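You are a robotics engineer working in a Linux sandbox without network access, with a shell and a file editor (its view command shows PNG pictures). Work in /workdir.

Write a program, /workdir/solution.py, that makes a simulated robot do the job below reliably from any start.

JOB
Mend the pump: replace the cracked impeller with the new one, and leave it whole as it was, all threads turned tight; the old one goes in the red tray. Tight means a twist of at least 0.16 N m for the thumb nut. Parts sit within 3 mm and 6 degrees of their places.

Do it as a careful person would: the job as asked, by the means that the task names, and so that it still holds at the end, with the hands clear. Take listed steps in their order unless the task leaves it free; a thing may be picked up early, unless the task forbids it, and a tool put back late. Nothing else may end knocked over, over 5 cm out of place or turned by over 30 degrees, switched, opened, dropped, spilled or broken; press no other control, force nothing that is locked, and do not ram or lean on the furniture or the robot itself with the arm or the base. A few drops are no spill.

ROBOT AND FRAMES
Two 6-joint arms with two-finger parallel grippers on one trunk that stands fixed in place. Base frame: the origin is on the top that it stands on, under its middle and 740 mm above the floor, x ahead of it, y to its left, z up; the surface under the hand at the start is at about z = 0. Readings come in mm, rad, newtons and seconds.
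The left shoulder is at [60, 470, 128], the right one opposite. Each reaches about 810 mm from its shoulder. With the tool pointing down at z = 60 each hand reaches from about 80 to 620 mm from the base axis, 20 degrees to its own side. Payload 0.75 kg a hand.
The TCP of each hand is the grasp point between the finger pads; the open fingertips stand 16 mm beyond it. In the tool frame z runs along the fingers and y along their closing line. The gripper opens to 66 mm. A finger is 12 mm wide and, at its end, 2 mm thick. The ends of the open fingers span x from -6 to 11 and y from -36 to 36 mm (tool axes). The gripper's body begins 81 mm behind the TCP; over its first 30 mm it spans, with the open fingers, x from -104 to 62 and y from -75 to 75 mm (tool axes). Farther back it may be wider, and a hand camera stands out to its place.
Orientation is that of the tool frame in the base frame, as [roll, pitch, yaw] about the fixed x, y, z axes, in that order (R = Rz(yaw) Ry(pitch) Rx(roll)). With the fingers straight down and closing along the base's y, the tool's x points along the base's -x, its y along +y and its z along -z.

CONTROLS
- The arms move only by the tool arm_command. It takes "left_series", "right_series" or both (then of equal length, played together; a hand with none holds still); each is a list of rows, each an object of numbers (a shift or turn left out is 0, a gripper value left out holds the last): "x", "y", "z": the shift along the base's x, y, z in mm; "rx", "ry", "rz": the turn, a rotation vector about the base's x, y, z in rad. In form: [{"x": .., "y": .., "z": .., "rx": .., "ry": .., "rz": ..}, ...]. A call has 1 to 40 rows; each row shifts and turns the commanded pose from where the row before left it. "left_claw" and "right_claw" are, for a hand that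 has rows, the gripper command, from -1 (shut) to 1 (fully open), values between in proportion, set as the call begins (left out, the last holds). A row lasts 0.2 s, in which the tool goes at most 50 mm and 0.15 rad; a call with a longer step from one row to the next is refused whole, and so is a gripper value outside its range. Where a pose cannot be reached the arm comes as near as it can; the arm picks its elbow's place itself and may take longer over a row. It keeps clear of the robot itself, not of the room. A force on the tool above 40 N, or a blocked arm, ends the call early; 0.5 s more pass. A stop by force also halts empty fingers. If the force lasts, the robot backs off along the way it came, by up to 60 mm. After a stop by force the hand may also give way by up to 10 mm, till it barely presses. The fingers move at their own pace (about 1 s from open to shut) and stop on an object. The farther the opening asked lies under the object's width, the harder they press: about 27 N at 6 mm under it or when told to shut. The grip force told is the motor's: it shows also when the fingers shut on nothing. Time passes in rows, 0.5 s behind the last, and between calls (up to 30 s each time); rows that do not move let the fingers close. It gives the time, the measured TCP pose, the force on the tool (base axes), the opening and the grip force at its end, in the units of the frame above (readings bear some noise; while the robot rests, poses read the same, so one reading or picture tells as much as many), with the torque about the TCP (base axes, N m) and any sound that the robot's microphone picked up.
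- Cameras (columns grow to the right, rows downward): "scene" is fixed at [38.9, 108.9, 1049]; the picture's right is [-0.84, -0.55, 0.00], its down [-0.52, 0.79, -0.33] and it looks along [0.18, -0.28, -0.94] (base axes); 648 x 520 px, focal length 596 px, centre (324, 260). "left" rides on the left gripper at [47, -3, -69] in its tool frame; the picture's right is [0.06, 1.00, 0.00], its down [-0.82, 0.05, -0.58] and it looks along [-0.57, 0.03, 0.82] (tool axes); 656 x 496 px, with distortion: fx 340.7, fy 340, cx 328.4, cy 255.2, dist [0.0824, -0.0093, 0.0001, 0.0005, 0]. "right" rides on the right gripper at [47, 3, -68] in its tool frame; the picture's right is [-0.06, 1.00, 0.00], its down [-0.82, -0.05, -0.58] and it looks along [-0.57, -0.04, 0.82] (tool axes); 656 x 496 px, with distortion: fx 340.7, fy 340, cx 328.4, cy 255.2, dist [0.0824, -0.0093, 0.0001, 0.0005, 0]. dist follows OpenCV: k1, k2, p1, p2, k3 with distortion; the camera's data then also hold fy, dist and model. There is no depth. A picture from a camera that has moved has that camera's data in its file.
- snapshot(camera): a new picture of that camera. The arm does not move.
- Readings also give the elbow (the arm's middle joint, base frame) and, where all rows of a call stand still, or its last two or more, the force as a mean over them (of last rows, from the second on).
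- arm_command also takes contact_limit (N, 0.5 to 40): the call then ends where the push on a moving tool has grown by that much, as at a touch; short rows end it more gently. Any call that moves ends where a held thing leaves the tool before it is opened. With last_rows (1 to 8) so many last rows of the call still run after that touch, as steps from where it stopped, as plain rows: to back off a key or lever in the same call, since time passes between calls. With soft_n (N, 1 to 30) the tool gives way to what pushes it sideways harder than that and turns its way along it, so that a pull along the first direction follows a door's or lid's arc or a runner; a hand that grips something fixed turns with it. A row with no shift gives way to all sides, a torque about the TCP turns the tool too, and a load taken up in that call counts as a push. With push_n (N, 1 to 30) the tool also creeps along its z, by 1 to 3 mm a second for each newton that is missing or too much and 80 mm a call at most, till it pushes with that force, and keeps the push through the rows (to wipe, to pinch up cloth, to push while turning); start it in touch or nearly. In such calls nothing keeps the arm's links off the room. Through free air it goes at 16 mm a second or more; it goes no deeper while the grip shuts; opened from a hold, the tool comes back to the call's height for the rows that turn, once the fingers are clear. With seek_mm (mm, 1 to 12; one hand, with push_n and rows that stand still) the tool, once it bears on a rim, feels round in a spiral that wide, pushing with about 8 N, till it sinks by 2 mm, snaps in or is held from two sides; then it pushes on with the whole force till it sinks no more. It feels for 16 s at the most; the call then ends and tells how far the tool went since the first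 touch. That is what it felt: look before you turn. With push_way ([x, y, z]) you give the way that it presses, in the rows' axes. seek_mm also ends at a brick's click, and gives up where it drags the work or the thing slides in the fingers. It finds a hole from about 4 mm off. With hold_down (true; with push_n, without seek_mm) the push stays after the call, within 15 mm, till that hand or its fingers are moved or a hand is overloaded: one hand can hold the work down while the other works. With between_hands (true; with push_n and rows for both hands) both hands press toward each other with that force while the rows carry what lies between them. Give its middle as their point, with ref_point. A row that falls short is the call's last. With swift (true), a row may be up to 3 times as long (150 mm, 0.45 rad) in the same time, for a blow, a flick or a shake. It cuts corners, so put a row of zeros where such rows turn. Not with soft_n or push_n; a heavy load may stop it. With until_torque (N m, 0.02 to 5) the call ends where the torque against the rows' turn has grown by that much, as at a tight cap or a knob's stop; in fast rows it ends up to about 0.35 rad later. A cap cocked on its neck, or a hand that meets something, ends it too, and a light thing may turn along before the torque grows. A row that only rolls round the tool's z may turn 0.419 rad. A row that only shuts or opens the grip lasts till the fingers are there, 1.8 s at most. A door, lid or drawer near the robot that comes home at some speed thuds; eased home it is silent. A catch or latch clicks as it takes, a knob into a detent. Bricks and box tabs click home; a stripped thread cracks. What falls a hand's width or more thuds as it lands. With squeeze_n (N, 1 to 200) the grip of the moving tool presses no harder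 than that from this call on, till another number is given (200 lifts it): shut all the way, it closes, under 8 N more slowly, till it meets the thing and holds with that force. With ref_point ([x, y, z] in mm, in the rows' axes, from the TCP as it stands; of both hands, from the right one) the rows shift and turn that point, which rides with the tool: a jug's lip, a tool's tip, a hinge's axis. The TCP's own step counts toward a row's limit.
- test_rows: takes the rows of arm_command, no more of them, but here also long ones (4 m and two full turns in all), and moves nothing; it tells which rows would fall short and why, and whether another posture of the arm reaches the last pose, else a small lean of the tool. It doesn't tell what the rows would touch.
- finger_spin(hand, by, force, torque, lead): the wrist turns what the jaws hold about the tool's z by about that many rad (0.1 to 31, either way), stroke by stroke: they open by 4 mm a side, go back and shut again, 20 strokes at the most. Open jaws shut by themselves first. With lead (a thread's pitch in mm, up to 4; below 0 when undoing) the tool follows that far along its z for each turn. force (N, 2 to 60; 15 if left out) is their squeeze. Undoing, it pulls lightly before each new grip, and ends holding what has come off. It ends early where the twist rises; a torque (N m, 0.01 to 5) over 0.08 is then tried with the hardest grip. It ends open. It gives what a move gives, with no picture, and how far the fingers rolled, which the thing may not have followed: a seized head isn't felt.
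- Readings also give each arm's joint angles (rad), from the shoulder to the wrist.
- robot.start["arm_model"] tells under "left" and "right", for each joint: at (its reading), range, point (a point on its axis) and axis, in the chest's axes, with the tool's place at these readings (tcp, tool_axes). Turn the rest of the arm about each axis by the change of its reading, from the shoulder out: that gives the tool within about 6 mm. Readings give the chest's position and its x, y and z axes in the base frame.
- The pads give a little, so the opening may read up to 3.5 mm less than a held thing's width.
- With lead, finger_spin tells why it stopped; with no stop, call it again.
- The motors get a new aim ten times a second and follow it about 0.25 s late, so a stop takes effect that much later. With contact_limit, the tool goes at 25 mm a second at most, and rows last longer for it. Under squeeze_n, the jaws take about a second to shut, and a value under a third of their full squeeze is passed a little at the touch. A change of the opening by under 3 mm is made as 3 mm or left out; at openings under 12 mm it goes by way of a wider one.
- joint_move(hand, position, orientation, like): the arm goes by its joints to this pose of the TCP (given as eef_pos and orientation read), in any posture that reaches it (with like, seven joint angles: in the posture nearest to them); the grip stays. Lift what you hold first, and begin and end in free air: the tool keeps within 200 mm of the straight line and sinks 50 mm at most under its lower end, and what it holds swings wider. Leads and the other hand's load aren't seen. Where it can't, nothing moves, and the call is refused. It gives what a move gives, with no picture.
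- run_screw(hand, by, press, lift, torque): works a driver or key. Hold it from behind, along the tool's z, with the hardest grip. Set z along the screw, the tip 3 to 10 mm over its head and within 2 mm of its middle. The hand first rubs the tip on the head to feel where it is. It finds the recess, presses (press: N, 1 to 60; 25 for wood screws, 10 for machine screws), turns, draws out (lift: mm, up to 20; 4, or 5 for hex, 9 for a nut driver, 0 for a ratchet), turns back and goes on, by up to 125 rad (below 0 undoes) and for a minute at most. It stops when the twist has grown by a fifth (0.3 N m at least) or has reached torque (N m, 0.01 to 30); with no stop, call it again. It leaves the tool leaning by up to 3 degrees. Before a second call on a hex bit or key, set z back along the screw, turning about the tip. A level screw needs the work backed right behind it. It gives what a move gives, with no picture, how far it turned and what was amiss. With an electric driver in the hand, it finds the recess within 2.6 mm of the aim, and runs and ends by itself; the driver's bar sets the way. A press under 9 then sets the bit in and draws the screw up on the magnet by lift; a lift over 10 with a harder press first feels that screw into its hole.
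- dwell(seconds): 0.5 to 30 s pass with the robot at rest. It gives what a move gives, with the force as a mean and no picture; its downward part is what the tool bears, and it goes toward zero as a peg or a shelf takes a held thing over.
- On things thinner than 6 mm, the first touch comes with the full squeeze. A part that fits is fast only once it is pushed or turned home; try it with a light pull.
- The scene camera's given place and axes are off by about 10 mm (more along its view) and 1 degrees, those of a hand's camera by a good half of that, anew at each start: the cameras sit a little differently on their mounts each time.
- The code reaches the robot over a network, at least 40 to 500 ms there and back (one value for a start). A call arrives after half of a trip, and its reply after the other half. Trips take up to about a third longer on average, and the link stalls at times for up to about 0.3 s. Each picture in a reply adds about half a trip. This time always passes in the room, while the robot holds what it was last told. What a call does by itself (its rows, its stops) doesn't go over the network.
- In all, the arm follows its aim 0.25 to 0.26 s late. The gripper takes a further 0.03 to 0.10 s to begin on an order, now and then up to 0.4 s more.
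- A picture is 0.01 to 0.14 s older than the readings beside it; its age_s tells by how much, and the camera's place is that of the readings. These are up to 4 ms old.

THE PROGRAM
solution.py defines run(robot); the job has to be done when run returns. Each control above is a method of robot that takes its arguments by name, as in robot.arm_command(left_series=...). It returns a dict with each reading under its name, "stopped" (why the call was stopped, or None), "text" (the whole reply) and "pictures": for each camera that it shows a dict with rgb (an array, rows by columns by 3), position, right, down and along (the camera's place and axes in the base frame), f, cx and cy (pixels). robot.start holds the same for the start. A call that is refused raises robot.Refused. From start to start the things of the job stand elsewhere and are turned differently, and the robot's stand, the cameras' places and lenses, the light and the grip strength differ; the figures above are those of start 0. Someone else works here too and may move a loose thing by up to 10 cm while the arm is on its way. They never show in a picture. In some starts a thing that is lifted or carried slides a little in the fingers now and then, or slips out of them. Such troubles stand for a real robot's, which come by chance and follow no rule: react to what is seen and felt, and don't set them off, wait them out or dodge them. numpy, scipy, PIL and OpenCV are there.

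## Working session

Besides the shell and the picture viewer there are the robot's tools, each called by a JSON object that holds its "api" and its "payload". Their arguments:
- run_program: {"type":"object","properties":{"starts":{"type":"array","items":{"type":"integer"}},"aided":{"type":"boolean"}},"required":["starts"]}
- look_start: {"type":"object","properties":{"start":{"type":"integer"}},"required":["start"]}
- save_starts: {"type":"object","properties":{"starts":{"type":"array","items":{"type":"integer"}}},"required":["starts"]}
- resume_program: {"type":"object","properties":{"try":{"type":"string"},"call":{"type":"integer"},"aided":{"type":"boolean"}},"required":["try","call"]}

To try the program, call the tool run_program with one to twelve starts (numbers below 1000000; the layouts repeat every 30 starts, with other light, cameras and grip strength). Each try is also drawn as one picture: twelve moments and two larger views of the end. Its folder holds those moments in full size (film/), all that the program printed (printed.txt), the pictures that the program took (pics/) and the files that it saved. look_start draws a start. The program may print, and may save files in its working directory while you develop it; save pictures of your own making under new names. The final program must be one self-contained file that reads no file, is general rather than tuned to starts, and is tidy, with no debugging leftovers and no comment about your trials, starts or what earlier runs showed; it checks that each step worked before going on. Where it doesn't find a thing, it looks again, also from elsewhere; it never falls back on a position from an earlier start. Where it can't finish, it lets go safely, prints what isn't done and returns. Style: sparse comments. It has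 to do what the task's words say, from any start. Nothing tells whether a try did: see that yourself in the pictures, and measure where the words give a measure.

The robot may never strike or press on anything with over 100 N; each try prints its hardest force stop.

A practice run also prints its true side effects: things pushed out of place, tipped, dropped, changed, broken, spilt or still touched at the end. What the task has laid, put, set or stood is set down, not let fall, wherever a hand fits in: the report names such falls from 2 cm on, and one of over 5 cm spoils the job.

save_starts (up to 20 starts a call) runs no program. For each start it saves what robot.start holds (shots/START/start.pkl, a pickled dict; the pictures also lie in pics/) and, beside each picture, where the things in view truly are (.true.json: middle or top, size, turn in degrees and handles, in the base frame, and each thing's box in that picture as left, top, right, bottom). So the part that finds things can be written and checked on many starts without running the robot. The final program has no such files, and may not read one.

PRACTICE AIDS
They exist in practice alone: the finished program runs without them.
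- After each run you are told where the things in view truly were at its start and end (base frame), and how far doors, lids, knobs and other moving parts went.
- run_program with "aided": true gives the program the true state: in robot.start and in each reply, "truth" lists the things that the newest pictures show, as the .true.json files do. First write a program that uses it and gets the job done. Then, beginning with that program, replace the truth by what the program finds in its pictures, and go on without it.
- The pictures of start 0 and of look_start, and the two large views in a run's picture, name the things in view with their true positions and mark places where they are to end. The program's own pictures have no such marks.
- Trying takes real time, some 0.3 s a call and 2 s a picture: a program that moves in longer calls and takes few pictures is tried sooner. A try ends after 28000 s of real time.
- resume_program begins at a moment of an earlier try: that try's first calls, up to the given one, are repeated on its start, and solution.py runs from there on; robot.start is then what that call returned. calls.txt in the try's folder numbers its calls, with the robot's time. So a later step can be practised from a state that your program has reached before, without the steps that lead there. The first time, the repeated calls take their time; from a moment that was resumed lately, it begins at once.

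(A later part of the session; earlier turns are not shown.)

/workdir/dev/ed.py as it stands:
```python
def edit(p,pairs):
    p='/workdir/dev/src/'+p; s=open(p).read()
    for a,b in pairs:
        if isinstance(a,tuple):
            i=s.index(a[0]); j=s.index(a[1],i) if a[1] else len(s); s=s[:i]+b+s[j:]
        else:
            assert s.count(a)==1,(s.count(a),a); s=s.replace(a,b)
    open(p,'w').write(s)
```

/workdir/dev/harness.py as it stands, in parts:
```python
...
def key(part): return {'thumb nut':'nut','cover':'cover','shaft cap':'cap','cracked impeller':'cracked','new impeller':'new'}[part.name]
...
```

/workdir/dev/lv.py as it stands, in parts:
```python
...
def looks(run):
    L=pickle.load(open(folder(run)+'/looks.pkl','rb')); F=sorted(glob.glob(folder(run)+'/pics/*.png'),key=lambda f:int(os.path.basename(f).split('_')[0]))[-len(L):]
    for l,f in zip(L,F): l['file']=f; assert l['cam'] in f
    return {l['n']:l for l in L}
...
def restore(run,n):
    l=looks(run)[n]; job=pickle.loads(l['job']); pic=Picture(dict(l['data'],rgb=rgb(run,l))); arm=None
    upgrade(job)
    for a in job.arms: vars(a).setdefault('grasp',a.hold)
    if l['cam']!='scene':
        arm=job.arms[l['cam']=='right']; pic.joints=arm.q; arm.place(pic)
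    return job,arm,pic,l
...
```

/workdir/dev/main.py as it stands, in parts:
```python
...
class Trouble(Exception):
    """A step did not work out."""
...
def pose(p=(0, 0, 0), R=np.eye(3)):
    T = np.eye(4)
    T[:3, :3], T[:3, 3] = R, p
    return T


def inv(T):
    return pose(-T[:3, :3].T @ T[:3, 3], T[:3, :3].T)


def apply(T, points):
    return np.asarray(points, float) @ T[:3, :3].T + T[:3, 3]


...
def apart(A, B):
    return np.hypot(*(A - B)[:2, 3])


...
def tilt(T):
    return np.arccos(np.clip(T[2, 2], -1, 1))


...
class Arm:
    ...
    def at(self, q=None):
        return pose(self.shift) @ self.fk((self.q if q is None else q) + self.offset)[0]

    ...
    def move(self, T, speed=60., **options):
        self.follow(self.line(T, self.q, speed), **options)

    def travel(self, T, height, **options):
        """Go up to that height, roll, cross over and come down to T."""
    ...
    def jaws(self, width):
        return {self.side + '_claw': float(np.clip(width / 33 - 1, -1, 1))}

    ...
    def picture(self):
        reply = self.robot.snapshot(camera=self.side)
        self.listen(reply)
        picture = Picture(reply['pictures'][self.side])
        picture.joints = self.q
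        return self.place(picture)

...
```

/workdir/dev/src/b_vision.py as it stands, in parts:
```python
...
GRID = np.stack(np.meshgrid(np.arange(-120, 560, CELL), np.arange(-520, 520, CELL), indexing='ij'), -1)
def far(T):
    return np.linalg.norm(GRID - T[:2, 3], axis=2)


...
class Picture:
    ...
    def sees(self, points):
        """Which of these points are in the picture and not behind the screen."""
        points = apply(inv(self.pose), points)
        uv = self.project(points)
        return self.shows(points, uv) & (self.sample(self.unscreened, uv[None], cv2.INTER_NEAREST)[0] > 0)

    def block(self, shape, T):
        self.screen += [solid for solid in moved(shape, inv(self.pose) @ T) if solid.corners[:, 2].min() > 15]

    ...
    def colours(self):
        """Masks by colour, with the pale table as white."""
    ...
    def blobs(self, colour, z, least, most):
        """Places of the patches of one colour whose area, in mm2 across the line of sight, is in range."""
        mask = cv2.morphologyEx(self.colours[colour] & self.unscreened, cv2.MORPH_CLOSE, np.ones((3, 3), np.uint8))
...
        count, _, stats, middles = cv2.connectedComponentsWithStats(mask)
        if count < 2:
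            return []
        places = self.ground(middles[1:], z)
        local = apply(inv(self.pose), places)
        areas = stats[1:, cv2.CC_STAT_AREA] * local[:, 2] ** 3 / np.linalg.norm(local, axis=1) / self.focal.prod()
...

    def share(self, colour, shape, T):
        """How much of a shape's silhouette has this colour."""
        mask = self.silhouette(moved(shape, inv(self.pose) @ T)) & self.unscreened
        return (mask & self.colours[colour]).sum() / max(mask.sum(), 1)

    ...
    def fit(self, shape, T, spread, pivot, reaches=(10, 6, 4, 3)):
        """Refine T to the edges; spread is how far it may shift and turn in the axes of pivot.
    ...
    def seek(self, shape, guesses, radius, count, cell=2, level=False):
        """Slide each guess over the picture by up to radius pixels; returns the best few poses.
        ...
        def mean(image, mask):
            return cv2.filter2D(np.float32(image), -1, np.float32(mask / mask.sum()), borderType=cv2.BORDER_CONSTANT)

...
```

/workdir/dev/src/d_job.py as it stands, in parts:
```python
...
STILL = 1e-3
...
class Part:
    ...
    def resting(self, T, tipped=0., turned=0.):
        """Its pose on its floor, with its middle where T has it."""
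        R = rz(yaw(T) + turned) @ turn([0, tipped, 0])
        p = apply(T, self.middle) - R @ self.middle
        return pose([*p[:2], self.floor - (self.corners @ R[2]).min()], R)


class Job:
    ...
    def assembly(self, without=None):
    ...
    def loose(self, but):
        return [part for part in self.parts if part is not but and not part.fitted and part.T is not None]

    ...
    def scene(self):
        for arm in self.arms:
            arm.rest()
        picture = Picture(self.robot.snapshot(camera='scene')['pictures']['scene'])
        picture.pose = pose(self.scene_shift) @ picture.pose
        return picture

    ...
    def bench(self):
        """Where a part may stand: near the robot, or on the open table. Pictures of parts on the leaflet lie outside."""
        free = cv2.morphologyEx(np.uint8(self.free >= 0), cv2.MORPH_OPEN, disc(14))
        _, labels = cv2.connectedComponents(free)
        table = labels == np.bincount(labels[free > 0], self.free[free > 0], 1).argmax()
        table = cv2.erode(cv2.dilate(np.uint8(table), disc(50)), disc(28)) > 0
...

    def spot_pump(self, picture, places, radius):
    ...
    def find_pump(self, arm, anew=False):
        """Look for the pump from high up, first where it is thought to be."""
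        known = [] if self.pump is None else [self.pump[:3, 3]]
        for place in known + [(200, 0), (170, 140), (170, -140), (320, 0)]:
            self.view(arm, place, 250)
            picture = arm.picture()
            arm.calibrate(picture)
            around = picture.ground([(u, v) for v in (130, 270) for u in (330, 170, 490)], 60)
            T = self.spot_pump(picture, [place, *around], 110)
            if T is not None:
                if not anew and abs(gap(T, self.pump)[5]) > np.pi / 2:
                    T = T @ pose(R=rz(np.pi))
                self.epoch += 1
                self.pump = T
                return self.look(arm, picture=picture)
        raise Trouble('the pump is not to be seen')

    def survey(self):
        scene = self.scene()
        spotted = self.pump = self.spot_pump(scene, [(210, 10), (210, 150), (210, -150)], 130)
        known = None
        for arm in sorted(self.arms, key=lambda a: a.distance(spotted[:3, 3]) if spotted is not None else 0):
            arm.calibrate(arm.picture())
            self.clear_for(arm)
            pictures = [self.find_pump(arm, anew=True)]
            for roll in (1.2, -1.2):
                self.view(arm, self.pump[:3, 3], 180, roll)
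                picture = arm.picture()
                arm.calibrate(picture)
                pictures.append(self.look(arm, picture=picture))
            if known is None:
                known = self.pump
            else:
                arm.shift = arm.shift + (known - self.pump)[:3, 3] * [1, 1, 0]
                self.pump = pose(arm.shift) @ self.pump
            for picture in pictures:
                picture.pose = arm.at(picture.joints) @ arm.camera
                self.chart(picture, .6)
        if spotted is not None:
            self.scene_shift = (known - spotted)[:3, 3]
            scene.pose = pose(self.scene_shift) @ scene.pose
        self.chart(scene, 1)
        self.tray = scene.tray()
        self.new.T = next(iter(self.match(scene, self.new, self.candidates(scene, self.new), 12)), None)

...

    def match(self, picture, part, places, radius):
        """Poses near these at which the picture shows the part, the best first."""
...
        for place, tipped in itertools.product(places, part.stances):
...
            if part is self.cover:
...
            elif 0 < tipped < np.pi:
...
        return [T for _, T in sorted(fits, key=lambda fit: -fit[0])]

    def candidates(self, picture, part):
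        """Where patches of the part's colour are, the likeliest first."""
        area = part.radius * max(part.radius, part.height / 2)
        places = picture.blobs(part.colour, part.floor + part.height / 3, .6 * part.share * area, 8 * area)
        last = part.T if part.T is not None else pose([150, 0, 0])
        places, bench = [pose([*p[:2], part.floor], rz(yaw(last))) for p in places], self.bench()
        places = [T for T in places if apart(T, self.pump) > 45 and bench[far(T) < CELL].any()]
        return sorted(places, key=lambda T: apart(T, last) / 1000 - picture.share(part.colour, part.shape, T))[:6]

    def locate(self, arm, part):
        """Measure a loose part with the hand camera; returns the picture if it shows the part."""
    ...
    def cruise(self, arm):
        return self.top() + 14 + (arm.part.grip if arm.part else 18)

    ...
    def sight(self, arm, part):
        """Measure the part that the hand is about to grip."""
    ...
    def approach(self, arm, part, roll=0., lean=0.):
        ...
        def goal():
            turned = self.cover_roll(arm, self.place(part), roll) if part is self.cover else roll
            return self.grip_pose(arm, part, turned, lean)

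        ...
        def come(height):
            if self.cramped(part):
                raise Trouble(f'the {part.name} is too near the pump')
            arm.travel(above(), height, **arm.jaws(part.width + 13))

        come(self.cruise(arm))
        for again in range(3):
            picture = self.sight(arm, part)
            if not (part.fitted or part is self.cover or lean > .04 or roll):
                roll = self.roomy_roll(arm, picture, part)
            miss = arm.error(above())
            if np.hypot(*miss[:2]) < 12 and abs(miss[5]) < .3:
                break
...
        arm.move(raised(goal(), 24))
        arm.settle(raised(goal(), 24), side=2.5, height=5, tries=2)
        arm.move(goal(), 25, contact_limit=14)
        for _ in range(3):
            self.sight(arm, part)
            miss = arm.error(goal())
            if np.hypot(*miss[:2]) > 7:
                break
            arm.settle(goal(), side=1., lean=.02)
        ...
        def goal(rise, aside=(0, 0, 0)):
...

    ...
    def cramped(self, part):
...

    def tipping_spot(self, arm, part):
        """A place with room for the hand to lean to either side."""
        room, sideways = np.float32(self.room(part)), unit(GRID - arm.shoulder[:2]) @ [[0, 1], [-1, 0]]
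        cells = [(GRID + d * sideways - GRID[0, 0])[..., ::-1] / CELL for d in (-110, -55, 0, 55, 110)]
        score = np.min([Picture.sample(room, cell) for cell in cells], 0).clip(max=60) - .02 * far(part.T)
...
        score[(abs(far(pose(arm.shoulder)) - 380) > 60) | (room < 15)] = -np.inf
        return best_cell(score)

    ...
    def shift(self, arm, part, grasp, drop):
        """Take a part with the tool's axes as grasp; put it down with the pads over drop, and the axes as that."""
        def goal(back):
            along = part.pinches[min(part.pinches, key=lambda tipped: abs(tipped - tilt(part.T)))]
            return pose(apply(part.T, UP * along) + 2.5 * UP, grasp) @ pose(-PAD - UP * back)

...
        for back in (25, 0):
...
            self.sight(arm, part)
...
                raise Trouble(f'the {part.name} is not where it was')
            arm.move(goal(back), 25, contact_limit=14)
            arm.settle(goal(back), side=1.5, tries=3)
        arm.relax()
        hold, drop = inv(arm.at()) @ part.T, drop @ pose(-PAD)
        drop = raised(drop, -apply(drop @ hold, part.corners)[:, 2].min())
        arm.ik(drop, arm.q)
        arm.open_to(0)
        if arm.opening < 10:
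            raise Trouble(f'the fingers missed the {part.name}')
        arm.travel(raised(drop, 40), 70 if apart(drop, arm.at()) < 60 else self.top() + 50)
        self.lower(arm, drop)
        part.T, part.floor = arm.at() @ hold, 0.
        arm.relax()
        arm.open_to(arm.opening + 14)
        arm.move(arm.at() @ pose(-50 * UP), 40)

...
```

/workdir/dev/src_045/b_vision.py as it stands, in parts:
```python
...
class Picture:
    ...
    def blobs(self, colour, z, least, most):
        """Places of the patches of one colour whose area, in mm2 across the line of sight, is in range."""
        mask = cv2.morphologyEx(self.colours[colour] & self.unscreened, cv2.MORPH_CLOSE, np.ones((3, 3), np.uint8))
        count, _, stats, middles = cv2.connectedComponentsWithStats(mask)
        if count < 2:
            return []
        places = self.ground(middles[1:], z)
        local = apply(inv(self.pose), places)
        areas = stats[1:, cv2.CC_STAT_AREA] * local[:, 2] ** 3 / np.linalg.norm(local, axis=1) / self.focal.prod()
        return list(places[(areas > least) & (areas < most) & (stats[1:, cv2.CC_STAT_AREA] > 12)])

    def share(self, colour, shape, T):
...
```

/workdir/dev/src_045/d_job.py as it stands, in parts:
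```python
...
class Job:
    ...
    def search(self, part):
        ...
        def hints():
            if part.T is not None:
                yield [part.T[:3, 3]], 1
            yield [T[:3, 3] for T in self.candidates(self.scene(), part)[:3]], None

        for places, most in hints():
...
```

```bash
cd /workdir/dev; python - <<'E'
from ed import edit
edit('b_vision.py',[
(('''        """Places of the patches''','''        count, _, stats'''),'''        """Places of the patches of one colour whose area, in mm2 across the line of sight, is in range."""
        mask = cv2.morphologyEx(self.colours[colour] & self.unscreened, cv2.MORPH_CLOSE, np.ones((3, 3), np.uint8))
        thin = int(2.5 * self.focal[0] / self.pose[2, 3])
        mask = cv2.morphologyEx(mask, cv2.MORPH_OPEN, np.ones((2 * thin + 1,) * 2, np.uint8))
'''),
('''        return list(places[(areas > least) & (areas < most) & (stats[1:, cv2.CC_STAT_AREA] > 12)])
''','''        steep = np.hypot(*(places - self.pose[:3, 3])[:, :2].T) < 1.3 * self.pose[2, 3]
        return list(places[steep & (areas > least) & (areas < most) & (stats[1:, cv2.CC_STAT_AREA] > 12)])
'''),
])
edit('d_job.py',[
('''        return (abs(GRID[..., 0] - 170) < np.where(table, 260, 150)) & (far(pose()) > 60)
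''','''        feet = np.minimum.reduce([far(pose()) - 60] + [far(pose(arm.shoulder)) - 130 for arm in self.arms])
        return (abs(GRID[..., 0] - 170) < np.where(table, 260, 150)) & (feet > 0)
'''),
(('    def match(self','    def candidates'),'''    def match(self, picture, part, places, radius):
        """Poses near these at which the picture shows the part, the best first."""
        fits, others = [], [apply(other.T, other.middle) for other in self.loose(part)]
        for place, tipped in itertools.product(places, part.stances):
            turns, count, spread = [0], 2, (6, 6, 2.5, .008, .008, STILL)
            if part is self.cover:
                turns, spread = np.arange(-1.5, 1.6, .15), (6, 6, 2.5, .008, .008, .1)
            elif 0 < tipped < np.pi:
                turns, count, spread = np.arange(0, 6.2, .3), 4, (6, 6, 2.5, .05, .05, .2)
            guesses = [part.resting(place, tipped, angle) for angle in turns]
            for guess in [part.resting(place, tipped), *picture.seek(part.shape, guesses, radius, count, level=True)]:
                score, T = picture.fit(part.shape, guess, spread, inv(guess) @ pose(apply(guess, part.middle)))
                score += min(picture.share(part.colour, part.shape, T) / (6 * part.share), .55)
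                alone = all(np.hypot(*(apply(T, part.middle) - p)[:2]) > 20 for p in others)
                if score > (1.05 if tipped else .93) and alone and picture.sees(apply(T, part.corners)).mean() > .7:
                    bore_shows = apply(inv(T), picture.pose[:3, 3])[2] < 0
                    fits.append((score + .05 * bore_shows, T))
        return [T for _, T in sorted(fits, key=lambda fit: -fit[0])]

'''),
('''        picture = arm.picture()
        found = self.match(picture, part, [part.T], 60) or self.match(picture, part, self.candidates(picture, part), 40)
''','''        picture = arm.picture()
        picture.block(self.assembly(), self.pump)
        found = self.match(picture, part, [part.T], 60) or self.match(picture, part, self.candidates(picture, part), 40)
'''),
('''            yield [T[:3, 3] for T in self.candidates(self.scene(), part)[:3]], None
''','''            scene = self.scene()
            scene.block(self.assembly(), self.pump)
            yield [T[:3, 3] for T in self.candidates(scene, part)[:4]], None
'''),
('''            come(0)
''','''            come(self.cruise(arm) if np.hypot(*miss[:2]) > 30 else 0)
'''),
('''        score[(abs(far(pose(arm.shoulder)) - 380) > 60)''','''        score += .4 * np.min([far(self.pump)] + [far(other.T) for other in self.loose(part)], 0).clip(max=180)
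        score[(abs(far(pose(arm.shoulder)) - 380) > 60)'''),
('''        arm.travel(goal(60), self.cruise(arm), **arm.jaws(2 * part.radius + 12))
        for back in (25, 0):
            self.sight(arm, part)
            arm.move(goal(back), 25, contact_limit=14)
''','''        arm.travel(goal(100 if self.cramped(part) else 60), self.cruise(arm), **arm.jaws(2 * part.radius + 12))
        for back in (25, 0):
            expected = goal(back)
            self.sight(arm, part)
            if apart(goal(back), expected) > 15:
                raise Trouble(f'the {part.name} is not where it was')
            arm.move(goal(back), 25, contact_limit=14)
'''),
])
E
sed -n '/def candidates/,/def check_seat/p' src/d_job.py; python build.py none
cat > an34.py <<'E'
# replay locate() on stored pictures: is the truth found / anything false?
import sys,re,glob,multiprocessing as mp,time
from lv import *
def one(d):
    run='%d.%s'%(int(d.split('/')[-1][:3]),d.split('start')[-1]); out=[]; done=set()
    st=sorted(glob.glob(d+'/state*.pkl'),key=lambda f:int(f.split('state')[-1][:-4]))[-1]; free=pickle.load(open(st,'rb')).free
    for line in open(d+'/log.txt'):
        m=re.match(r'\s*(\d+)\s+\d+\s+match (.*?) (\[|NONE)',line)
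        if not m or int(m[1]) not in looks(run) or m[1] in done or m[1]=='18': continue
        n=int(m[1]); done.add(m[1]); job,arm,pic,l=restore(run,n)
        if arm is None: continue
        job.free=free; arm.picture=lambda:pic
        cands=[q for q in job.parts if q.name==m[2] and not q.fitted and q.T is not None]
        if not cands: continue
        part=min(cands,key=lambda q:apart(q.T,arm.at()))
        truth=[t for t in l['truth'] if key(part) in t['name'] and 'tilt' in t]
        ok=job.locate(arm,part); mid=apply(part.T,part.middle)
        near=[t for t in truth if np.hypot(*(mid[:2]-t['centre'][:2]))<30]
        res='none' if not ok else 'false' if not near else 'tilt' if abs(near[0]['tilt']-np.degrees(tilt(part.T)))>25 else 'ok'
        out.append((res,part.name,run,n,m[3],l['stack'][-4:-2],mid.round().tolist(),[t['centre'] for t in truth]))
    return out
if __name__=='__main__':
    with mp.Pool(2) as p: res=sum(p.map(one,sorted(glob.glob('/workdir/runs/04[46789]_*')+glob.glob('/workdir/runs/031_*')),1),[])
    print(len(res),sum(r[0]=='ok' for r in res))
    for r in res:
        if r[0]!='ok' and not (r[0]=='none' and r[4]=='NONE' and 0): print(*r)
E
time python an34.py
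```

```text
    def candidates(self, picture, part):
        """Where patches of the part's colour are, the likeliest first."""
        area = part.radius * max(part.radius, part.height / 2)
        places = picture.blobs(part.colour, part.floor + part.height / 3, .6 * part.share * area, 8 * area)
        last = part.T if part.T is not None else pose([150, 0, 0])
        places, bench = [pose([*p[:2], part.floor], rz(yaw(last))) for p in places], self.bench()
        places = [T for T in places if apart(T, self.pump) > 45 and bench[far(T) < CELL].any()]
        return sorted(places, key=lambda T: apart(T, last) / 1000 - picture.share(part.colour, part.shape, T))[:6]

    def locate(self, arm, part):
        """Measure a loose part with the hand camera; returns the picture if it shows the part."""
        picture = arm.picture()
        picture.block(self.assembly(), self.pump)
        found = self.match(picture, part, [part.T], 60) or self.match(picture, part, self.candidates(picture, part), 40)
        if found:
            part.T = found[0]
            return picture

    def tour(self, places, arms, height=170):
        """Take a hand camera to each of these places in turn and then all over the table."""
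        stops = [(min(arms, key=lambda arm: arm.distance(p)), p) for p in places]
        for arm in sorted(arms, key=lambda arm: arm.resting):
            side = np.sign(arm.shoulder[1])
            stops += [(arm, np.array([x, side * y, 0])) for x, y in LOOKOUTS]
        for arm, p in stops:
            if arm.distance(p) < 620:
                self.clear_for(arm)
                self.view(arm, p, height)
                yield arm, p

    def search(self, part):
        """Look for a loose part where it was, then where the scene camera suggests, then all over."""
        def hints():
            if part.T is not None:
                yield [part.T[:3, 3]], 1
            scene = self.scene()
            scene.block(self.assembly(), self.pump)
            yield [T[:3, 3] for T in self.candidates(scene, part)[:4]], None

        for places, most in hints():
            for arm, p in itertools.islice(self.tour(places, self.arms), most):
                part.T = pose([*p[:2], part.floor], np.eye(3) if part.T is None else part.T[:3, :3])
                if self.locate(arm, part):
                    return
        raise Trouble(f'the {part.name} is not to be seen')

    def check_seat(self, part):
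546 512
none new impeller 31.112 173 NONE ['arm_for', 'search'] [334.0, 41.0, 19.0] [[240.0, 336.0, 20.0]]
none new impeller 31.112 176 NONE ['arm_for', 'search'] [41.0, -53.0, 19.0] []
none new impeller 44.107 176 NONE ['approach', 'sight'] [225.0, 260.0, 21.0] [[190.0, 242.0, 20.0]]
none thumb nut 44.91 286 NONE ['approach', 'sight'] [279.0, 29.0, 14.0] [[271.0, -14.0, 16.0], [257.0, -70.0, 16.0]]
none thumb nut 44.91 295 NONE ['recover', 'search'] [432.0, -120.0, 15.0] [[271.0, -14.0, 16.0], [257.0, -70.0, 16.0]]
none thumb nut 44.91 297 NONE ['approach', 'sight'] [395.0, -199.0, 15.0] [[271.0, -14.0, 16.0], [257.0, -70.0, 16.0]]
none thumb nut 44.91 307 NONE ['recover', 'search'] [395.0, -199.0, 15.0] [[271.0, -14.0, 16.0], [257.0, -70.0, 16.0]]
tilt thumb nut 46.93 185 [ [] [123.0, 168.0, 15.0] [[132.0, 167.0, 16.0], [351.0, 88.0, 16.0]]
none thumb nut 46.93 214 NONE [] [388.0, 420.0, 15.0] [[132.0, 167.0, 16.0], [382.0, 359.0, 16.0]]
none new impeller 46.93 304 NONE [] [388.0, 512.0, 15.0] [[390.0, 412.0, 14.0]]
none thumb nut 47.93 192 NONE ['recover', 'search'] [135.0, 150.0, 11.0] [[104.0, 238.0, 16.0], [351.0, 88.0, 16.0]]
false thumb nut 47.93 202 NONE ['recover', 'search'] [-43.0, -30.0, 16.0] [[104.0, 238.0, 16.0], [351.0, 88.0, 16.0]]
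none new impeller 47.93 308 NONE ['recover', 'search'] [81.0, 184.0, 7.0] [[26.0, 300.0, 14.0]]
none thumb nut 47.93 370 NONE ['recover', 'search'] [78.0, 231.0, 13.0] [[164.0, 135.0, 12.0]]
none thumb nut 47.93 372 [ ['stand_up', 'sight'] [157.0, 122.0, 13.0] [[164.0, 135.0, 12.0]]
none thumb nut 47.93 384 [ ['recover', 'search'] [157.0, 128.0, 4.0] [[164.0, 135.0, 12.0]]
none thumb nut 47.93 386 [ ['stand_up', 'sight'] [158.0, 126.0, 12.0] [[164.0, 135.0, 12.0]]
none thumb nut 47.93 388 [ ['shift', 'sight'] [157.0, 126.0, 12.0] [[164.0, 135.0, 12.0]]
none thumb nut 47.93 400 [ ['recover', 'search'] [157.0, 128.0, 4.0] [[164.0, 135.0, 12.0]]
none thumb nut 47.93 402 [ ['stand_up', 'sight'] [159.0, 125.0, 11.0] [[164.0, 135.0, 12.0]]
none thumb nut 47.93 404 [ ['shift', 'sight'] [158.0, 124.0, 11.0] [[164.0, 135.0, 12.0]]
none thumb nut 49.93 194 [ ['stand_up', 'sight'] [192.0, 72.0, 15.0] [[101.0, 170.0, 16.0], [280.0, 212.0, 16.0]]
none thumb nut 49.93 196 NONE ['shift', 'sight'] [198.0, 72.0, 12.0] [[101.0, 170.0, 16.0], [280.0, 212.0, 16.0]]
none thumb nut 49.93 204 NONE ['recover', 'search'] [198.0, 72.0, 4.0] [[101.0, 170.0, 16.0], [280.0, 212.0, 16.0]]
none thumb nut 49.93 210 NONE ['stand_up', 'sight'] [94.0, 161.0, 16.0] [[101.0, 170.0, 16.0], [280.0, 212.0, 16.0]]
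none thumb nut 49.93 220 NONE ['recover', 'search'] [158.0, 73.0, 4.0] [[101.0, 170.0, 16.0], [280.0, 212.0, 16.0]]
none thumb nut 49.93 233 NONE ['recover', 'search'] [128.0, -430.0, 4.0] [[101.0, 170.0, 16.0], [280.0, 212.0, 16.0]]
none thumb nut 49.93 271 [ ['stand_up', 'sight'] [385.0, 505.0, 15.0] [[101.0, 170.0, 16.0], [392.0, 508.0, 13.0]]
none shaft cap 49.93 307 NONE ['recover', 'search'] [110.0, 86.0, 5.0] [[65.0, -106.0, 7.0]]
tilt shaft cap 49.93 311 [ ['recover', 'search'] [54.0, -109.0, 7.0] [[65.0, -106.0, 7.0]]
false shaft cap 49.93 328 [ ['stand_up', 'sight'] [419.0, -519.0, 6.0] []
false shaft cap 49.93 330 [ ['shift', 'sight'] [418.0, -519.0, 9.0] []
false shaft cap 49.93 332 [ ['shift', 'sight'] [418.0, -520.0, 9.0] []
tilt thumb nut 49.93 388 [ ['recover', 'search'] [136.0, 136.0, 15.0] [[141.0, 141.0, 13.0]]
real	0m51.377s
user	1m28.701s
sys	0m1.155s
```

```bash
cd /workdir/dev; wc -l src/*.py; cat src/a_geometry.py
```

```text
  185 src/a_geometry.py
  279 src/b_vision.py
  294 src/c_arm.py
  873 src/d_job.py
 1631 total
"""Replace the pump's cracked impeller.

Poses are 4x4 matrices in mm. Things are located by fitting their outlines to the edges in a
picture; every grasp and fit is aimed by the hand camera and checked afterwards.
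"""
import itertools
import re
from contextlib import suppress
from functools import cached_property

import cv2
import numpy as np
from scipy.spatial.transform import Rotation


class Trouble(Exception):
    """A step did not work out."""


# ---------------------------------------------------------------- geometry

UP = np.array([0., 0., 1.])
DOWN = np.diag([-1., 1., -1.])


def turn(vector):
    return Rotation.from_rotvec(vector).as_matrix()


def rz(angle):
    return turn(UP * angle)


def pose(p=(0, 0, 0), R=np.eye(3)):
    T = np.eye(4)
    T[:3, :3], T[:3, 3] = R, p
    return T


def inv(T):
    return pose(-T[:3, :3].T @ T[:3, 3], T[:3, :3].T)


def apply(T, points):
    return np.asarray(points, float) @ T[:3, :3].T + T[:3, 3]


def raised(T, dz):
    return pose(UP * dz) @ T


def gap(A, B):
    return np.r_[A[:3, 3] - B[:3, 3], Rotation.from_matrix(A[:3, :3] @ B[:3, :3].T).as_rotvec()]


def apart(A, B):
    return np.hypot(*(A - B)[:2, 3])


def unit(v):
    return v / np.maximum(np.linalg.norm(v, axis=-1, keepdims=True), 1e-9)


def swing(a, b):
    """The least rotation that takes direction a to direction b."""
    axis = np.cross(a, b)
    return turn(unit(axis) * np.arctan2(np.linalg.norm(axis), np.dot(a, b)))


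def tilt(T):
    return np.arccos(np.clip(T[2, 2], -1, 1))


def yaw(T):
    R = swing(T[:3, 2], UP) @ T[:3, :3]
    return np.arctan2(R[1, 0], R[0, 0])


def upright(T):
    return pose(T[:3, 3], rz(yaw(T)))


def wrap(angle):
    return (angle + np.pi) % (2 * np.pi) - np.pi


# ---------------------------------------------------------------- shapes

def ring(r, x=0., n=32):
    a = np.arange(n) * 2 * np.pi / n
    r *= 1 + (n > 12) * (np.pi / n) ** 2 / 3
    return np.c_[x + r * np.cos(a), r * np.sin(a)]


def rect(x0, x1, y0, y1):
    return np.array([[x0, y0], [x1, y0], [x1, y1], [x0, y1]], float)


def lozenge(big, small, d):
    a = np.arccos((big - small) / d)
    end, side = np.linspace(-a, a, 11), np.linspace(a, np.pi - a, 7)
    half = np.r_[np.c_[d + small * np.cos(end), small * np.sin(end)], big * np.c_[np.cos(side), np.sin(side)]]
    return np.r_[half, -half]


class Solid:
    """A convex prism.

    edges: b, t, s for its bottom, top and side edges where they form the silhouette, in capitals
    for creases too. dark: 1 if it is darker than what lies behind it, -1 if brighter.
    """

    def __init__(self, polygon, z0, z1, edges='bts', dark=0, top=None, hides=True):
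        n = len(polygon)
        i = np.arange(n)
        j = (i + 1) % n
        V = np.r_[np.c_[polygon, np.full(n, z0)], np.c_[polygon if top is None else top, np.full(n, z1)]]
        self.corners, self.dark, self.hides = V, dark, hides
        self.normals = np.r_[unit(np.cross(V[j] - V[i], V[i + n] - V[i])), [-UP, UP]]
        self.depths = (self.normals * V[np.r_[i, 0, n]]).sum(1)
        kinds = dict(b=(i, j, i, i * 0 + n), t=(i + n, j + n, i, i * 0 + n + 1), s=(i, i + n, i, (i - 1) % n))
        self.edges = np.concatenate([np.c_[np.transpose(kinds[k.lower()]), np.full(n, k.isupper())] for k in edges])

    def moved(self, T):
        new = object.__new__(Solid)
        normals = self.normals @ T[:3, :3].T
        vars(new).update(vars(self), corners=apply(T, self.corners), normals=normals,
                         depths=self.depths + normals @ T[:3, 3])
        return new


def moved(shape, T):
    return [solid.moved(T) for solid in shape]


def blank(shape):
    """The same shape without edges: it only hides what is behind it."""
    shape = moved(shape, pose())
    for solid in shape:
        solid.edges = solid.edges[:0]
    return shape


def circle(r, z, dark=0, x=0.):
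    return Solid(ring(r, x), z - .05, z, 'T', dark, hides=False)


def bore(r):
    return circle(r, 0, 1).moved(pose(R=DOWN))


def fingers(opening, length=41.3):
    shape = []
    for side in (-1, 1):
        def section(back):
            y = sorted(side * (opening / 2 + np.array([.1007 * back, 1.62 + .446 * back])))
            return rect(-1.8 - .362 * back, 8.15 + .201 * back, *y)
        shape.append(Solid(section(length), 16 - length, 16, 'ts', 1, top=section(0)))
    return shape


STUD_X, STUD_TOP, SHAFT_TOP = 52., 91.5, 97.
THREAD = 6.2
PITCH = 1.

PUMP = [Solid(rect(-69.7, 69.7, -39.6, 39.6), 3, 6.8, 'bt'),
        Solid(rect(-31.7, 31.7, -25.9, 25.9), 11, 40.2, 'Ts'),
        Solid(rect(-20.8, 20.8, 25.9, 37.2), 11.7, 41.2),
        Solid(rect(-22, 22, -26.4, -25.9), 15.9, 35.3, hides=False),
        Solid(ring(26.8), 50.9, 71.8, 'bs'),
        Solid(ring(7.9, n=24), 20, 50, 's').moved(pose([8, 0, 63.1], turn([-np.pi / 2, 0, 0]))),
        circle(25.9, 72.2, 1), circle(24.5, 72.2, -1), circle(23.6, 72.1, 1),
        Solid(ring(2.65, n=16), 72, 95.8, 'ts'),
        Solid(rect(-59, 59, -8.5, 8.5), 65.5, 71.3)]
for stud in (-STUD_X, STUD_X):
    PUMP += [Solid(ring(5.1, stud, 6), 4, 65.5, 's'), Solid(ring(2.95, stud, 16), 72, 90.6, 'ts')]
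COVER = [Solid(lozenge(28.4, 9.4, STUD_X), 0, 6), Solid(ring(20.9), 6, 36.5, 'Ts'),
         Solid(ring(11.1), 36.5, 52, 's'), Solid(ring(11.6), 52.4, 54.4, 'ts'), circle(8.3, 56.3, 1),
         circle(3.7, 6.05, x=-STUD_X), circle(3.7, 6.05, x=STUD_X)]
NUT = [Solid(ring(7.6), 0, 19.7, 'bs', 1), Solid(ring(13.7), 19.7, 29, dark=1),
       Solid(ring(13.7), 29, 30.4, 'ts', 1, top=ring(13)), bore(3.2)]
CAP = [Solid(ring(7.5), 0, 13.2), bore(3.2)]
IMPELLER = [Solid(ring(21), 0, 1.5), Solid(ring(7.15), 12, 30.4, 'Ts'), circle(3.27, 30.6, 1), bore(3.27)]
TRAY = np.array([130., 120.])
TRAY_FLOOR = 4.
```

```bash
cd /workdir/dev; cat src/b_vision.py
```

```text
# ---------------------------------------------------------------- vision

CELL = 4.
GRID = np.stack(np.meshgrid(np.arange(-120, 560, CELL), np.arange(-520, 520, CELL), indexing='ij'), -1)


def far(T):
    return np.linalg.norm(GRID - T[:2, 3], axis=2)


def disc(radius):
    return cv2.getStructuringElement(cv2.MORPH_ELLIPSE, (2 * int(radius / CELL) + 1,) * 2)


def hidden(shape, eye, points, margin):
    out = np.zeros(len(points), bool)
    for solid in shape:
        if solid.hides:
            rate = (points - eye) @ solid.normals.T
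            t = (solid.depths - margin - solid.normals @ eye) / np.where(abs(rate) < 1e-9, 1e-9, rate)
            out |= np.where(rate < 0, t, 0).max(1) < np.where(rate >= 0, t, 1).min(1).clip(max=1)
    return out


class Picture:
    """A camera picture. pose places the camera; screen holds what blocks its view, in camera axes."""

    def __init__(self, data):
        self.rgb = np.ascontiguousarray(data['rgb'][:, :, :3])
        self.size = np.array(self.rgb.shape[1::-1])
        self.focal = np.array([data['f'], data.get('fy', data['f'])])
        self.centre = np.array([data['cx'], data['cy']]) - .5
        self.dist = np.array(data.get('dist', np.zeros(5)), float)
        axes = np.column_stack([data['right'], data['down'], data['along']])
        self.pose = pose(data['position'], Rotation.from_matrix(axes).as_matrix())
        self.tone = np.log(cv2.GaussianBlur(self.rgb.astype(np.float32), (0, 0), .7) + 40)
        self.screen = []
        self.maps = {}

    def project(self, points):
        z = np.maximum(points[..., 2], 1.)
        x, y = points[..., 0] / z, points[..., 1] / z
        k1, k2, p1, p2, k3 = self.dist
        r = np.minimum(x * x + y * y, 2.5)
        g = 1 + r * (k1 + r * (k2 + r * k3))
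        return np.stack([x * g + 2 * p1 * x * y + p2 * (r + 2 * x * x),
                         y * g + p1 * (r + 2 * y * y) + 2 * p2 * x * y], -1) * self.focal + self.centre

    def shows(self, points, uv):
        return (points[..., 2] > 15) & (uv > 3).all(-1) & (uv < self.size - 4).all(-1)

    def sees(self, points):
        """Which of these points are in the picture and not behind the screen."""
        points = apply(inv(self.pose), points)
        uv = self.project(points)
        return self.shows(points, uv) & (self.sample(self.unscreened, uv[None], cv2.INTER_NEAREST)[0] > 0)

    def block(self, shape, T):
        self.screen += [solid for solid in moved(shape, inv(self.pose) @ T) if solid.corners[:, 2].min() > 15]

    def rays(self, uv):
        flat = (np.asarray(uv, float).reshape(-1, 1, 2) - self.centre) / self.focal
        flat = cv2.undistortPoints(flat, np.eye(3), self.dist).reshape(-1, 2)
        return np.c_[flat, np.ones(len(flat))]

    def ground(self, uv, z):
        rays, eye = self.rays(uv) @ self.pose[:3, :3].T, self.pose[:3, 3]
        return eye + rays * (z - eye[2]) / np.minimum(rays[:, 2:], -.05)

    @staticmethod
    def sample(image, uv, how=cv2.INTER_LINEAR):
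        return cv2.remap(image, uv.astype(np.float32), None, how, borderMode=cv2.BORDER_REPLICATE)

    @cached_property
    def slopes(self):
        gx, gy = (cv2.Sobel(self.tone, cv2.CV_32F, *d, scale=.125) for d in ((1, 0), (0, 1)))
        best = (gx * gx + gy * gy).argmax(2)[..., None]
        return np.take_along_axis(gx, best, 2)[..., 0], np.take_along_axis(gy, best, 2)[..., 0]

    @cached_property
    def colours(self):
        """Masks by colour, with the pale table as white."""
        log = np.log(cv2.GaussianBlur(self.rgb.astype(np.float32), (0, 0), 1) + 6)
        light = log.mean(2)
        paleness = light - 3 * np.maximum(np.ptp(log, axis=2) - .3, 0)
        r, g, b = np.moveaxis(log - np.median(log[paleness >= np.percentile(paleness, 70)], axis=0), 2, 0)
        light, hue = (r + g + b) / 3, np.hypot(r - g, g - b)
        smooth = cv2.blur(np.hypot(*self.slopes), (3, 3)) < .022
        masks = dict(red=(r - g > .4) & (r - g > 2 * (g - b)) & (light > -1.7),
                     brown=(r - g > .15) & (g - b > .15) & (r - g < 2 * (g - b)) & (light < -.25),
                     blue=(b - r > .11) & (g - r > .01) & (b - g > .01) & ((light > -.9) | (b - r > .45)),
                     green=(g - r > .25) & (g - b > .2),
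                     black=(light < -.65) & (hue < .3),
                     table=(hue < .13) & (light > -.85) & smooth)
        return {name: mask.astype(np.uint8) for name, mask in masks.items()}

    def silhouette(self, shape):
        mask = np.zeros(self.rgb.shape[:2], np.uint8)
        for solid in shape:
            points = np.r_[solid.corners, solid.corners[solid.edges[:, :2]].mean(1)]
            cv2.fillConvexPoly(mask, cv2.convexHull(self.project(points).astype(np.int32)), 1)
        return mask

    @property
    def unscreened(self):
        return cv2.erode(1 - self.silhouette(self.screen), np.ones((9, 9), np.uint8))

    def plan(self, colour, z=0.):
        """Seen from above: which cells of the grid are in view, and which of them have this colour."""
        points = apply(inv(self.pose), np.dstack([GRID, np.full(GRID.shape[:2], z)]))
        uv = self.project(points)
        seen = self.shows(points, uv) & (self.sample(self.unscreened, uv, cv2.INTER_NEAREST) > 0)
        seen &= np.hypot(points[..., 0], points[..., 1]) < 1.4 * points[..., 2]
        return seen, seen & (self.sample(self.colours[colour] * np.float32(1), uv) > .6)

    def blobs(self, colour, z, least, most):
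        """Places of the patches of one colour whose area, in mm2 across the line of sight, is in range."""
        mask = cv2.morphologyEx(self.colours[colour] & self.unscreened, cv2.MORPH_CLOSE, np.ones((3, 3), np.uint8))
        thin = int(2.5 * self.focal[0] / self.pose[2, 3])
        mask = cv2.morphologyEx(mask, cv2.MORPH_OPEN, np.ones((2 * thin + 1,) * 2, np.uint8))
        count, _, stats, middles = cv2.connectedComponentsWithStats(mask)
        if count < 2:
            return []
        places = self.ground(middles[1:], z)
        local = apply(inv(self.pose), places)
        areas = stats[1:, cv2.CC_STAT_AREA] * local[:, 2] ** 3 / np.linalg.norm(local, axis=1) / self.focal.prod()
        steep = np.hypot(*(places - self.pose[:3, 3])[:, :2].T) < 1.3 * self.pose[2, 3]
        return list(places[steep & (areas > least) & (areas < most) & (stats[1:, cv2.CC_STAT_AREA] > 12)])

    def share(self, colour, shape, T):
        """How much of a shape's silhouette has this colour."""
        mask = self.silhouette(moved(shape, inv(self.pose) @ T)) & self.unscreened
        return (mask & self.colours[colour]).sum() / max(mask.sum(), 1)

    def clutter(self, points, shape):
        """The shares of these points that are seen against something other than table or shape, and unseen."""
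        known = cv2.dilate(self.silhouette(moved(shape, inv(self.pose))), np.ones((15, 15), np.uint8))
        points = apply(inv(self.pose), points)[None]
        uv = self.project(points)
        seen = self.shows(points, uv) & (self.sample(self.unscreened & ~known, uv, cv2.INTER_NEAREST) > 0)
        return np.mean(seen & (self.sample(self.colours['table'], uv, cv2.INTER_NEAREST) == 0)), np.mean(~seen)

    def outline(self, shape, T, spacing=4.):
        """Visible edge points of a shape at T (camera axes): points, pixels, outward normals, contrast signs."""
        eye, rows = inv(T)[:3, 3], []
        for solid in (solid for solid in shape if len(solid.edges)):
            front = solid.normals @ eye > solid.depths
            a, b = front[solid.edges[:, 2]], front[solid.edges[:, 3]]
            keep = (a != b) | (a & b & (solid.edges[:, 4] > 0))
            edges, rim = solid.edges[keep], (a != b)[keep]
            uv = self.project(apply(T, solid.corners))
            lengths = np.minimum(np.linalg.norm(uv[edges[:, 0]] - uv[edges[:, 1]], axis=1), 800)
            n = np.diff(np.floor(np.r_[0, np.cumsum(lengths)] / spacing + .5)).astype(int)
            e = np.repeat(np.arange(len(edges)), n)
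            t = (np.arange(len(e)) - np.repeat(np.cumsum(n) - n, n) + .5) / n[e]
            A, B = solid.corners[edges[e, 0]], solid.corners[edges[e, 1]]
            rows.append(np.c_[A + (B - A) * t[:, None], B - A,
                              solid.normals[edges[e, 2]] + solid.normals[edges[e, 3]], rim[e] * solid.dark])
        rows = np.concatenate(rows)
        local = apply(T, rows[:, :3])
        rows = rows[self.shows(local, self.project(local)) & ~hidden(self.screen, np.zeros(3), local, -.5)]
        rows = rows[~hidden(shape, eye, rows[:, :3], .25)]
        uv = self.project(apply(T, rows[:, :3]))
        along = unit(self.project(apply(T, rows[:, :3] + .2 * unit(rows[:, 3:6]))) - uv)
        normals = along[:, ::-1] * [1, -1]
        outward = self.project(apply(T, rows[:, :3] + .2 * rows[:, 6:9])) - uv
        return rows[:, :3], uv, normals * np.where((outward * normals).sum(1) < 0, -1, 1)[:, None], rows[:, 9]

    def edges_across(self, uv, normals, dark, reach):
        """Offsets and weights of the strongest few edges along each normal."""
        d = np.arange(-reach - 1, reach + 1.01, .5)
        line, along = uv[:, None] + d[:, None] * normals[:, None], (normals[:, ::-1] * [-1, 1])[:, None]
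        profile = sum(self.sample(self.tone, line + k * along) for k in (-1.3, 0, 1.3)) / 3
        change = profile[:, 2:] - profile[:, :-2]
        light = change.mean(2)
        strength = np.hypot(light, 1.5 * np.linalg.norm(change - light[..., None], axis=2))
        strength[dark[:, None] * light < 0] = 0
        a, b, c = strength[:, :-2], strength[:, 1:-1], strength[:, 2:]
        peaks = np.where((b > a) & (b >= c) & (b > .012), b, 0)
        offsets = np.where(peaks > 0, d[2:-2] + .25 * (a - c) / np.minimum(a - 2 * b + c, -1e-9), 0)
        best = np.argsort(-peaks, 1)[:, :4]
        peaks = np.take_along_axis(peaks, best, 1)
        weights = peaks ** 2 / (peaks ** 2 + .04 ** 2) * np.sqrt(peaks / np.maximum(peaks[:, :1], 1e-9))
        return np.take_along_axis(offsets, best, 1), weights

    def fit(self, shape, T, spread, pivot, reaches=(10, 6, 4, 3)):
        """Refine T to the edges; spread is how far it may shift and turn in the axes of pivot.

        Returns the share of the outline that found an edge, and the pose.
        """
        start, back, x = inv(self.pose) @ T @ pivot, inv(pivot), np.zeros(6)
        stiffness, probes = 1 / np.array(spread, float) ** 2, np.diag([.05, .05, .05, 1e-3, 1e-3, 1e-3])

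        def placed(x):
            return start @ pose(x[:3], turn(x[3:])) @ back

        for reach in reaches:
            points, uv, normals, dark = self.outline(shape, placed(x))
            if len(points) < 12:
                return 0., T
            offsets, weights = self.edges_across(uv, normals, dark, reach)
            x0 = x
            J = np.column_stack([((self.project(apply(placed(x0 + h), points)) - uv) * normals).sum(1) / h.sum()
                                 for h in probes])
            for width in np.geomspace(.45 * reach, max(.15 * reach, .6), 8):
                misses = offsets - (J @ (x - x0))[:, None]
                votes = weights * np.exp(-.5 * (misses / width) ** 2)
                total = votes.sum(1)
                trust = total / (total + .15) / (6 * width ** 2)
                miss = (votes * misses).sum(1) / (total + 1e-9)
                x = x + np.linalg.solve(J.T @ (J * trust[:, None]) + np.diag(stiffness),
                                        J.T @ (trust * miss) - stiffness * x)
        return float(np.mean(total > .25)), self.pose @ placed(x)

    def edge_maps(self, cell):
        if cell not in self.maps:
            gx, gy = self.slopes
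            size = np.hypot(gx, gy) + 1e-6
            strength, (w, h), maps = size ** 2 / (size ** 2 + .025 ** 2), self.size // cell, []
            for a in np.arange(16) * np.pi / 8:
                match = np.maximum((gx * np.cos(a) + gy * np.sin(a)) / size, 0).astype(np.float32)
                edge = cv2.dilate(strength * cv2.pow(match, 8), np.ones((cell + 1, cell + 1), np.uint8))
                edge = cv2.resize(edge[:h * cell, :w * cell], (w, h), interpolation=cv2.INTER_AREA)
                maps.append(cv2.GaussianBlur(edge, (0, 0), .7))
            maps += [np.maximum(maps[k], maps[k + 8]) for k in range(8)]
            self.maps[cell] = np.array([m - .6 * cv2.blur(m, (9, 9)) for m in maps])
        return self.maps[cell]

    def seek(self, shape, guesses, radius, count, cell=2, level=False):
        """Slide each guess over the picture by up to radius pixels; returns the best few poses.

        level: slide it at its own height rather than across the line of sight.
        """
        n, found = int(radius / cell), []
        maps = np.pad(self.edge_maps(cell), ((0, 0), (n + 1, n + 1), (n + 1, n + 1)))
        for T in guesses:
            points, uv, normals, dark = self.outline(shape, inv(self.pose) @ T, 2.5 * cell)
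            if len(points) < 12:
                continue
            way = np.round(np.arctan2(normals[:, 1], normals[:, 0]) * 8 / np.pi).astype(int)
            way = np.where(dark > 0, way % 16, np.where(dark < 0, (way + 8) % 16, 16 + way % 8))
            score = np.zeros((2 * n + 1, 2 * n + 1), np.float32)
            for k, (u, v) in zip(way, ((uv + .5) / cell).astype(int) + 1):
                score += maps[k, v:v + 2 * n + 1, u:u + 2 * n + 1]
            middle = apply(T, points.mean(0))
            local = apply(inv(self.pose), middle)
            for _ in range(2):
                v, u = np.unravel_index(score.argmax(), score.shape)
                there = self.project(local) + (np.array([u, v]) - n) * cell
                there = self.ground(there, middle[2])[0] if level else apply(self.pose, self.rays(there)[0] * local[2])
                found.append((score[v, u] / (len(way) + 20), pose(there - middle) @ T))
                score[max(v - 3, 0):v + 4, max(u - 3, 0):u + 4] = -1
        return [T for _, T in sorted(found, key=lambda f: -f[0])[:count]]

    def best(self, shape, guesses, spread, pivot, reaches=(10, 6, 4, 3)):
        fits = [self.fit(shape, T, spread, pivot, reaches) for T in guesses]
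        return max(fits, key=lambda f: f[0], default=(0., None))

    def tray(self, last=None):
        """Where the red tray is: a red rectangle of its size with no red around. Less will do where it last was."""
        seen, red = self.plan('red', 10.)
        cells, best = np.moveaxis(np.mgrid[-30:31, -30:31], 0, -1) * CELL, (1.3, None)
        likely = np.zeros(seen.shape) if last is None else np.exp(-.5 * (far(last) / 12) ** 2)

        def mean(image, mask):
            return cv2.filter2D(np.float32(image), -1, np.float32(mask / mask.sum()), borderType=cv2.BORDER_CONSTANT)

        for angle in np.radians(np.arange(0, 180, 10)):
            beyond = (abs(cells @ rz(angle)[:2, :2]) - TRAY / 2).max(2)
            inside, band = beyond < -3, (beyond > 3) & (beyond < 18)
            score = .4 * likely + sum(mean(np.where(good, 1, -2 * seen), mask) / (.85 * mean(seen, mask) + .15)
                                      for good, mask in ((red, inside), (seen & ~red, band)))
            score *= np.minimum(mean(red, inside), mean(seen, band)) > .4 - .3 * likely
            at = np.unravel_index(score.argmax(), score.shape)
            if score[at] > best[0]:
                best = score[at], pose([*GRID[at], 0], rz(angle))
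        return best[1]
```

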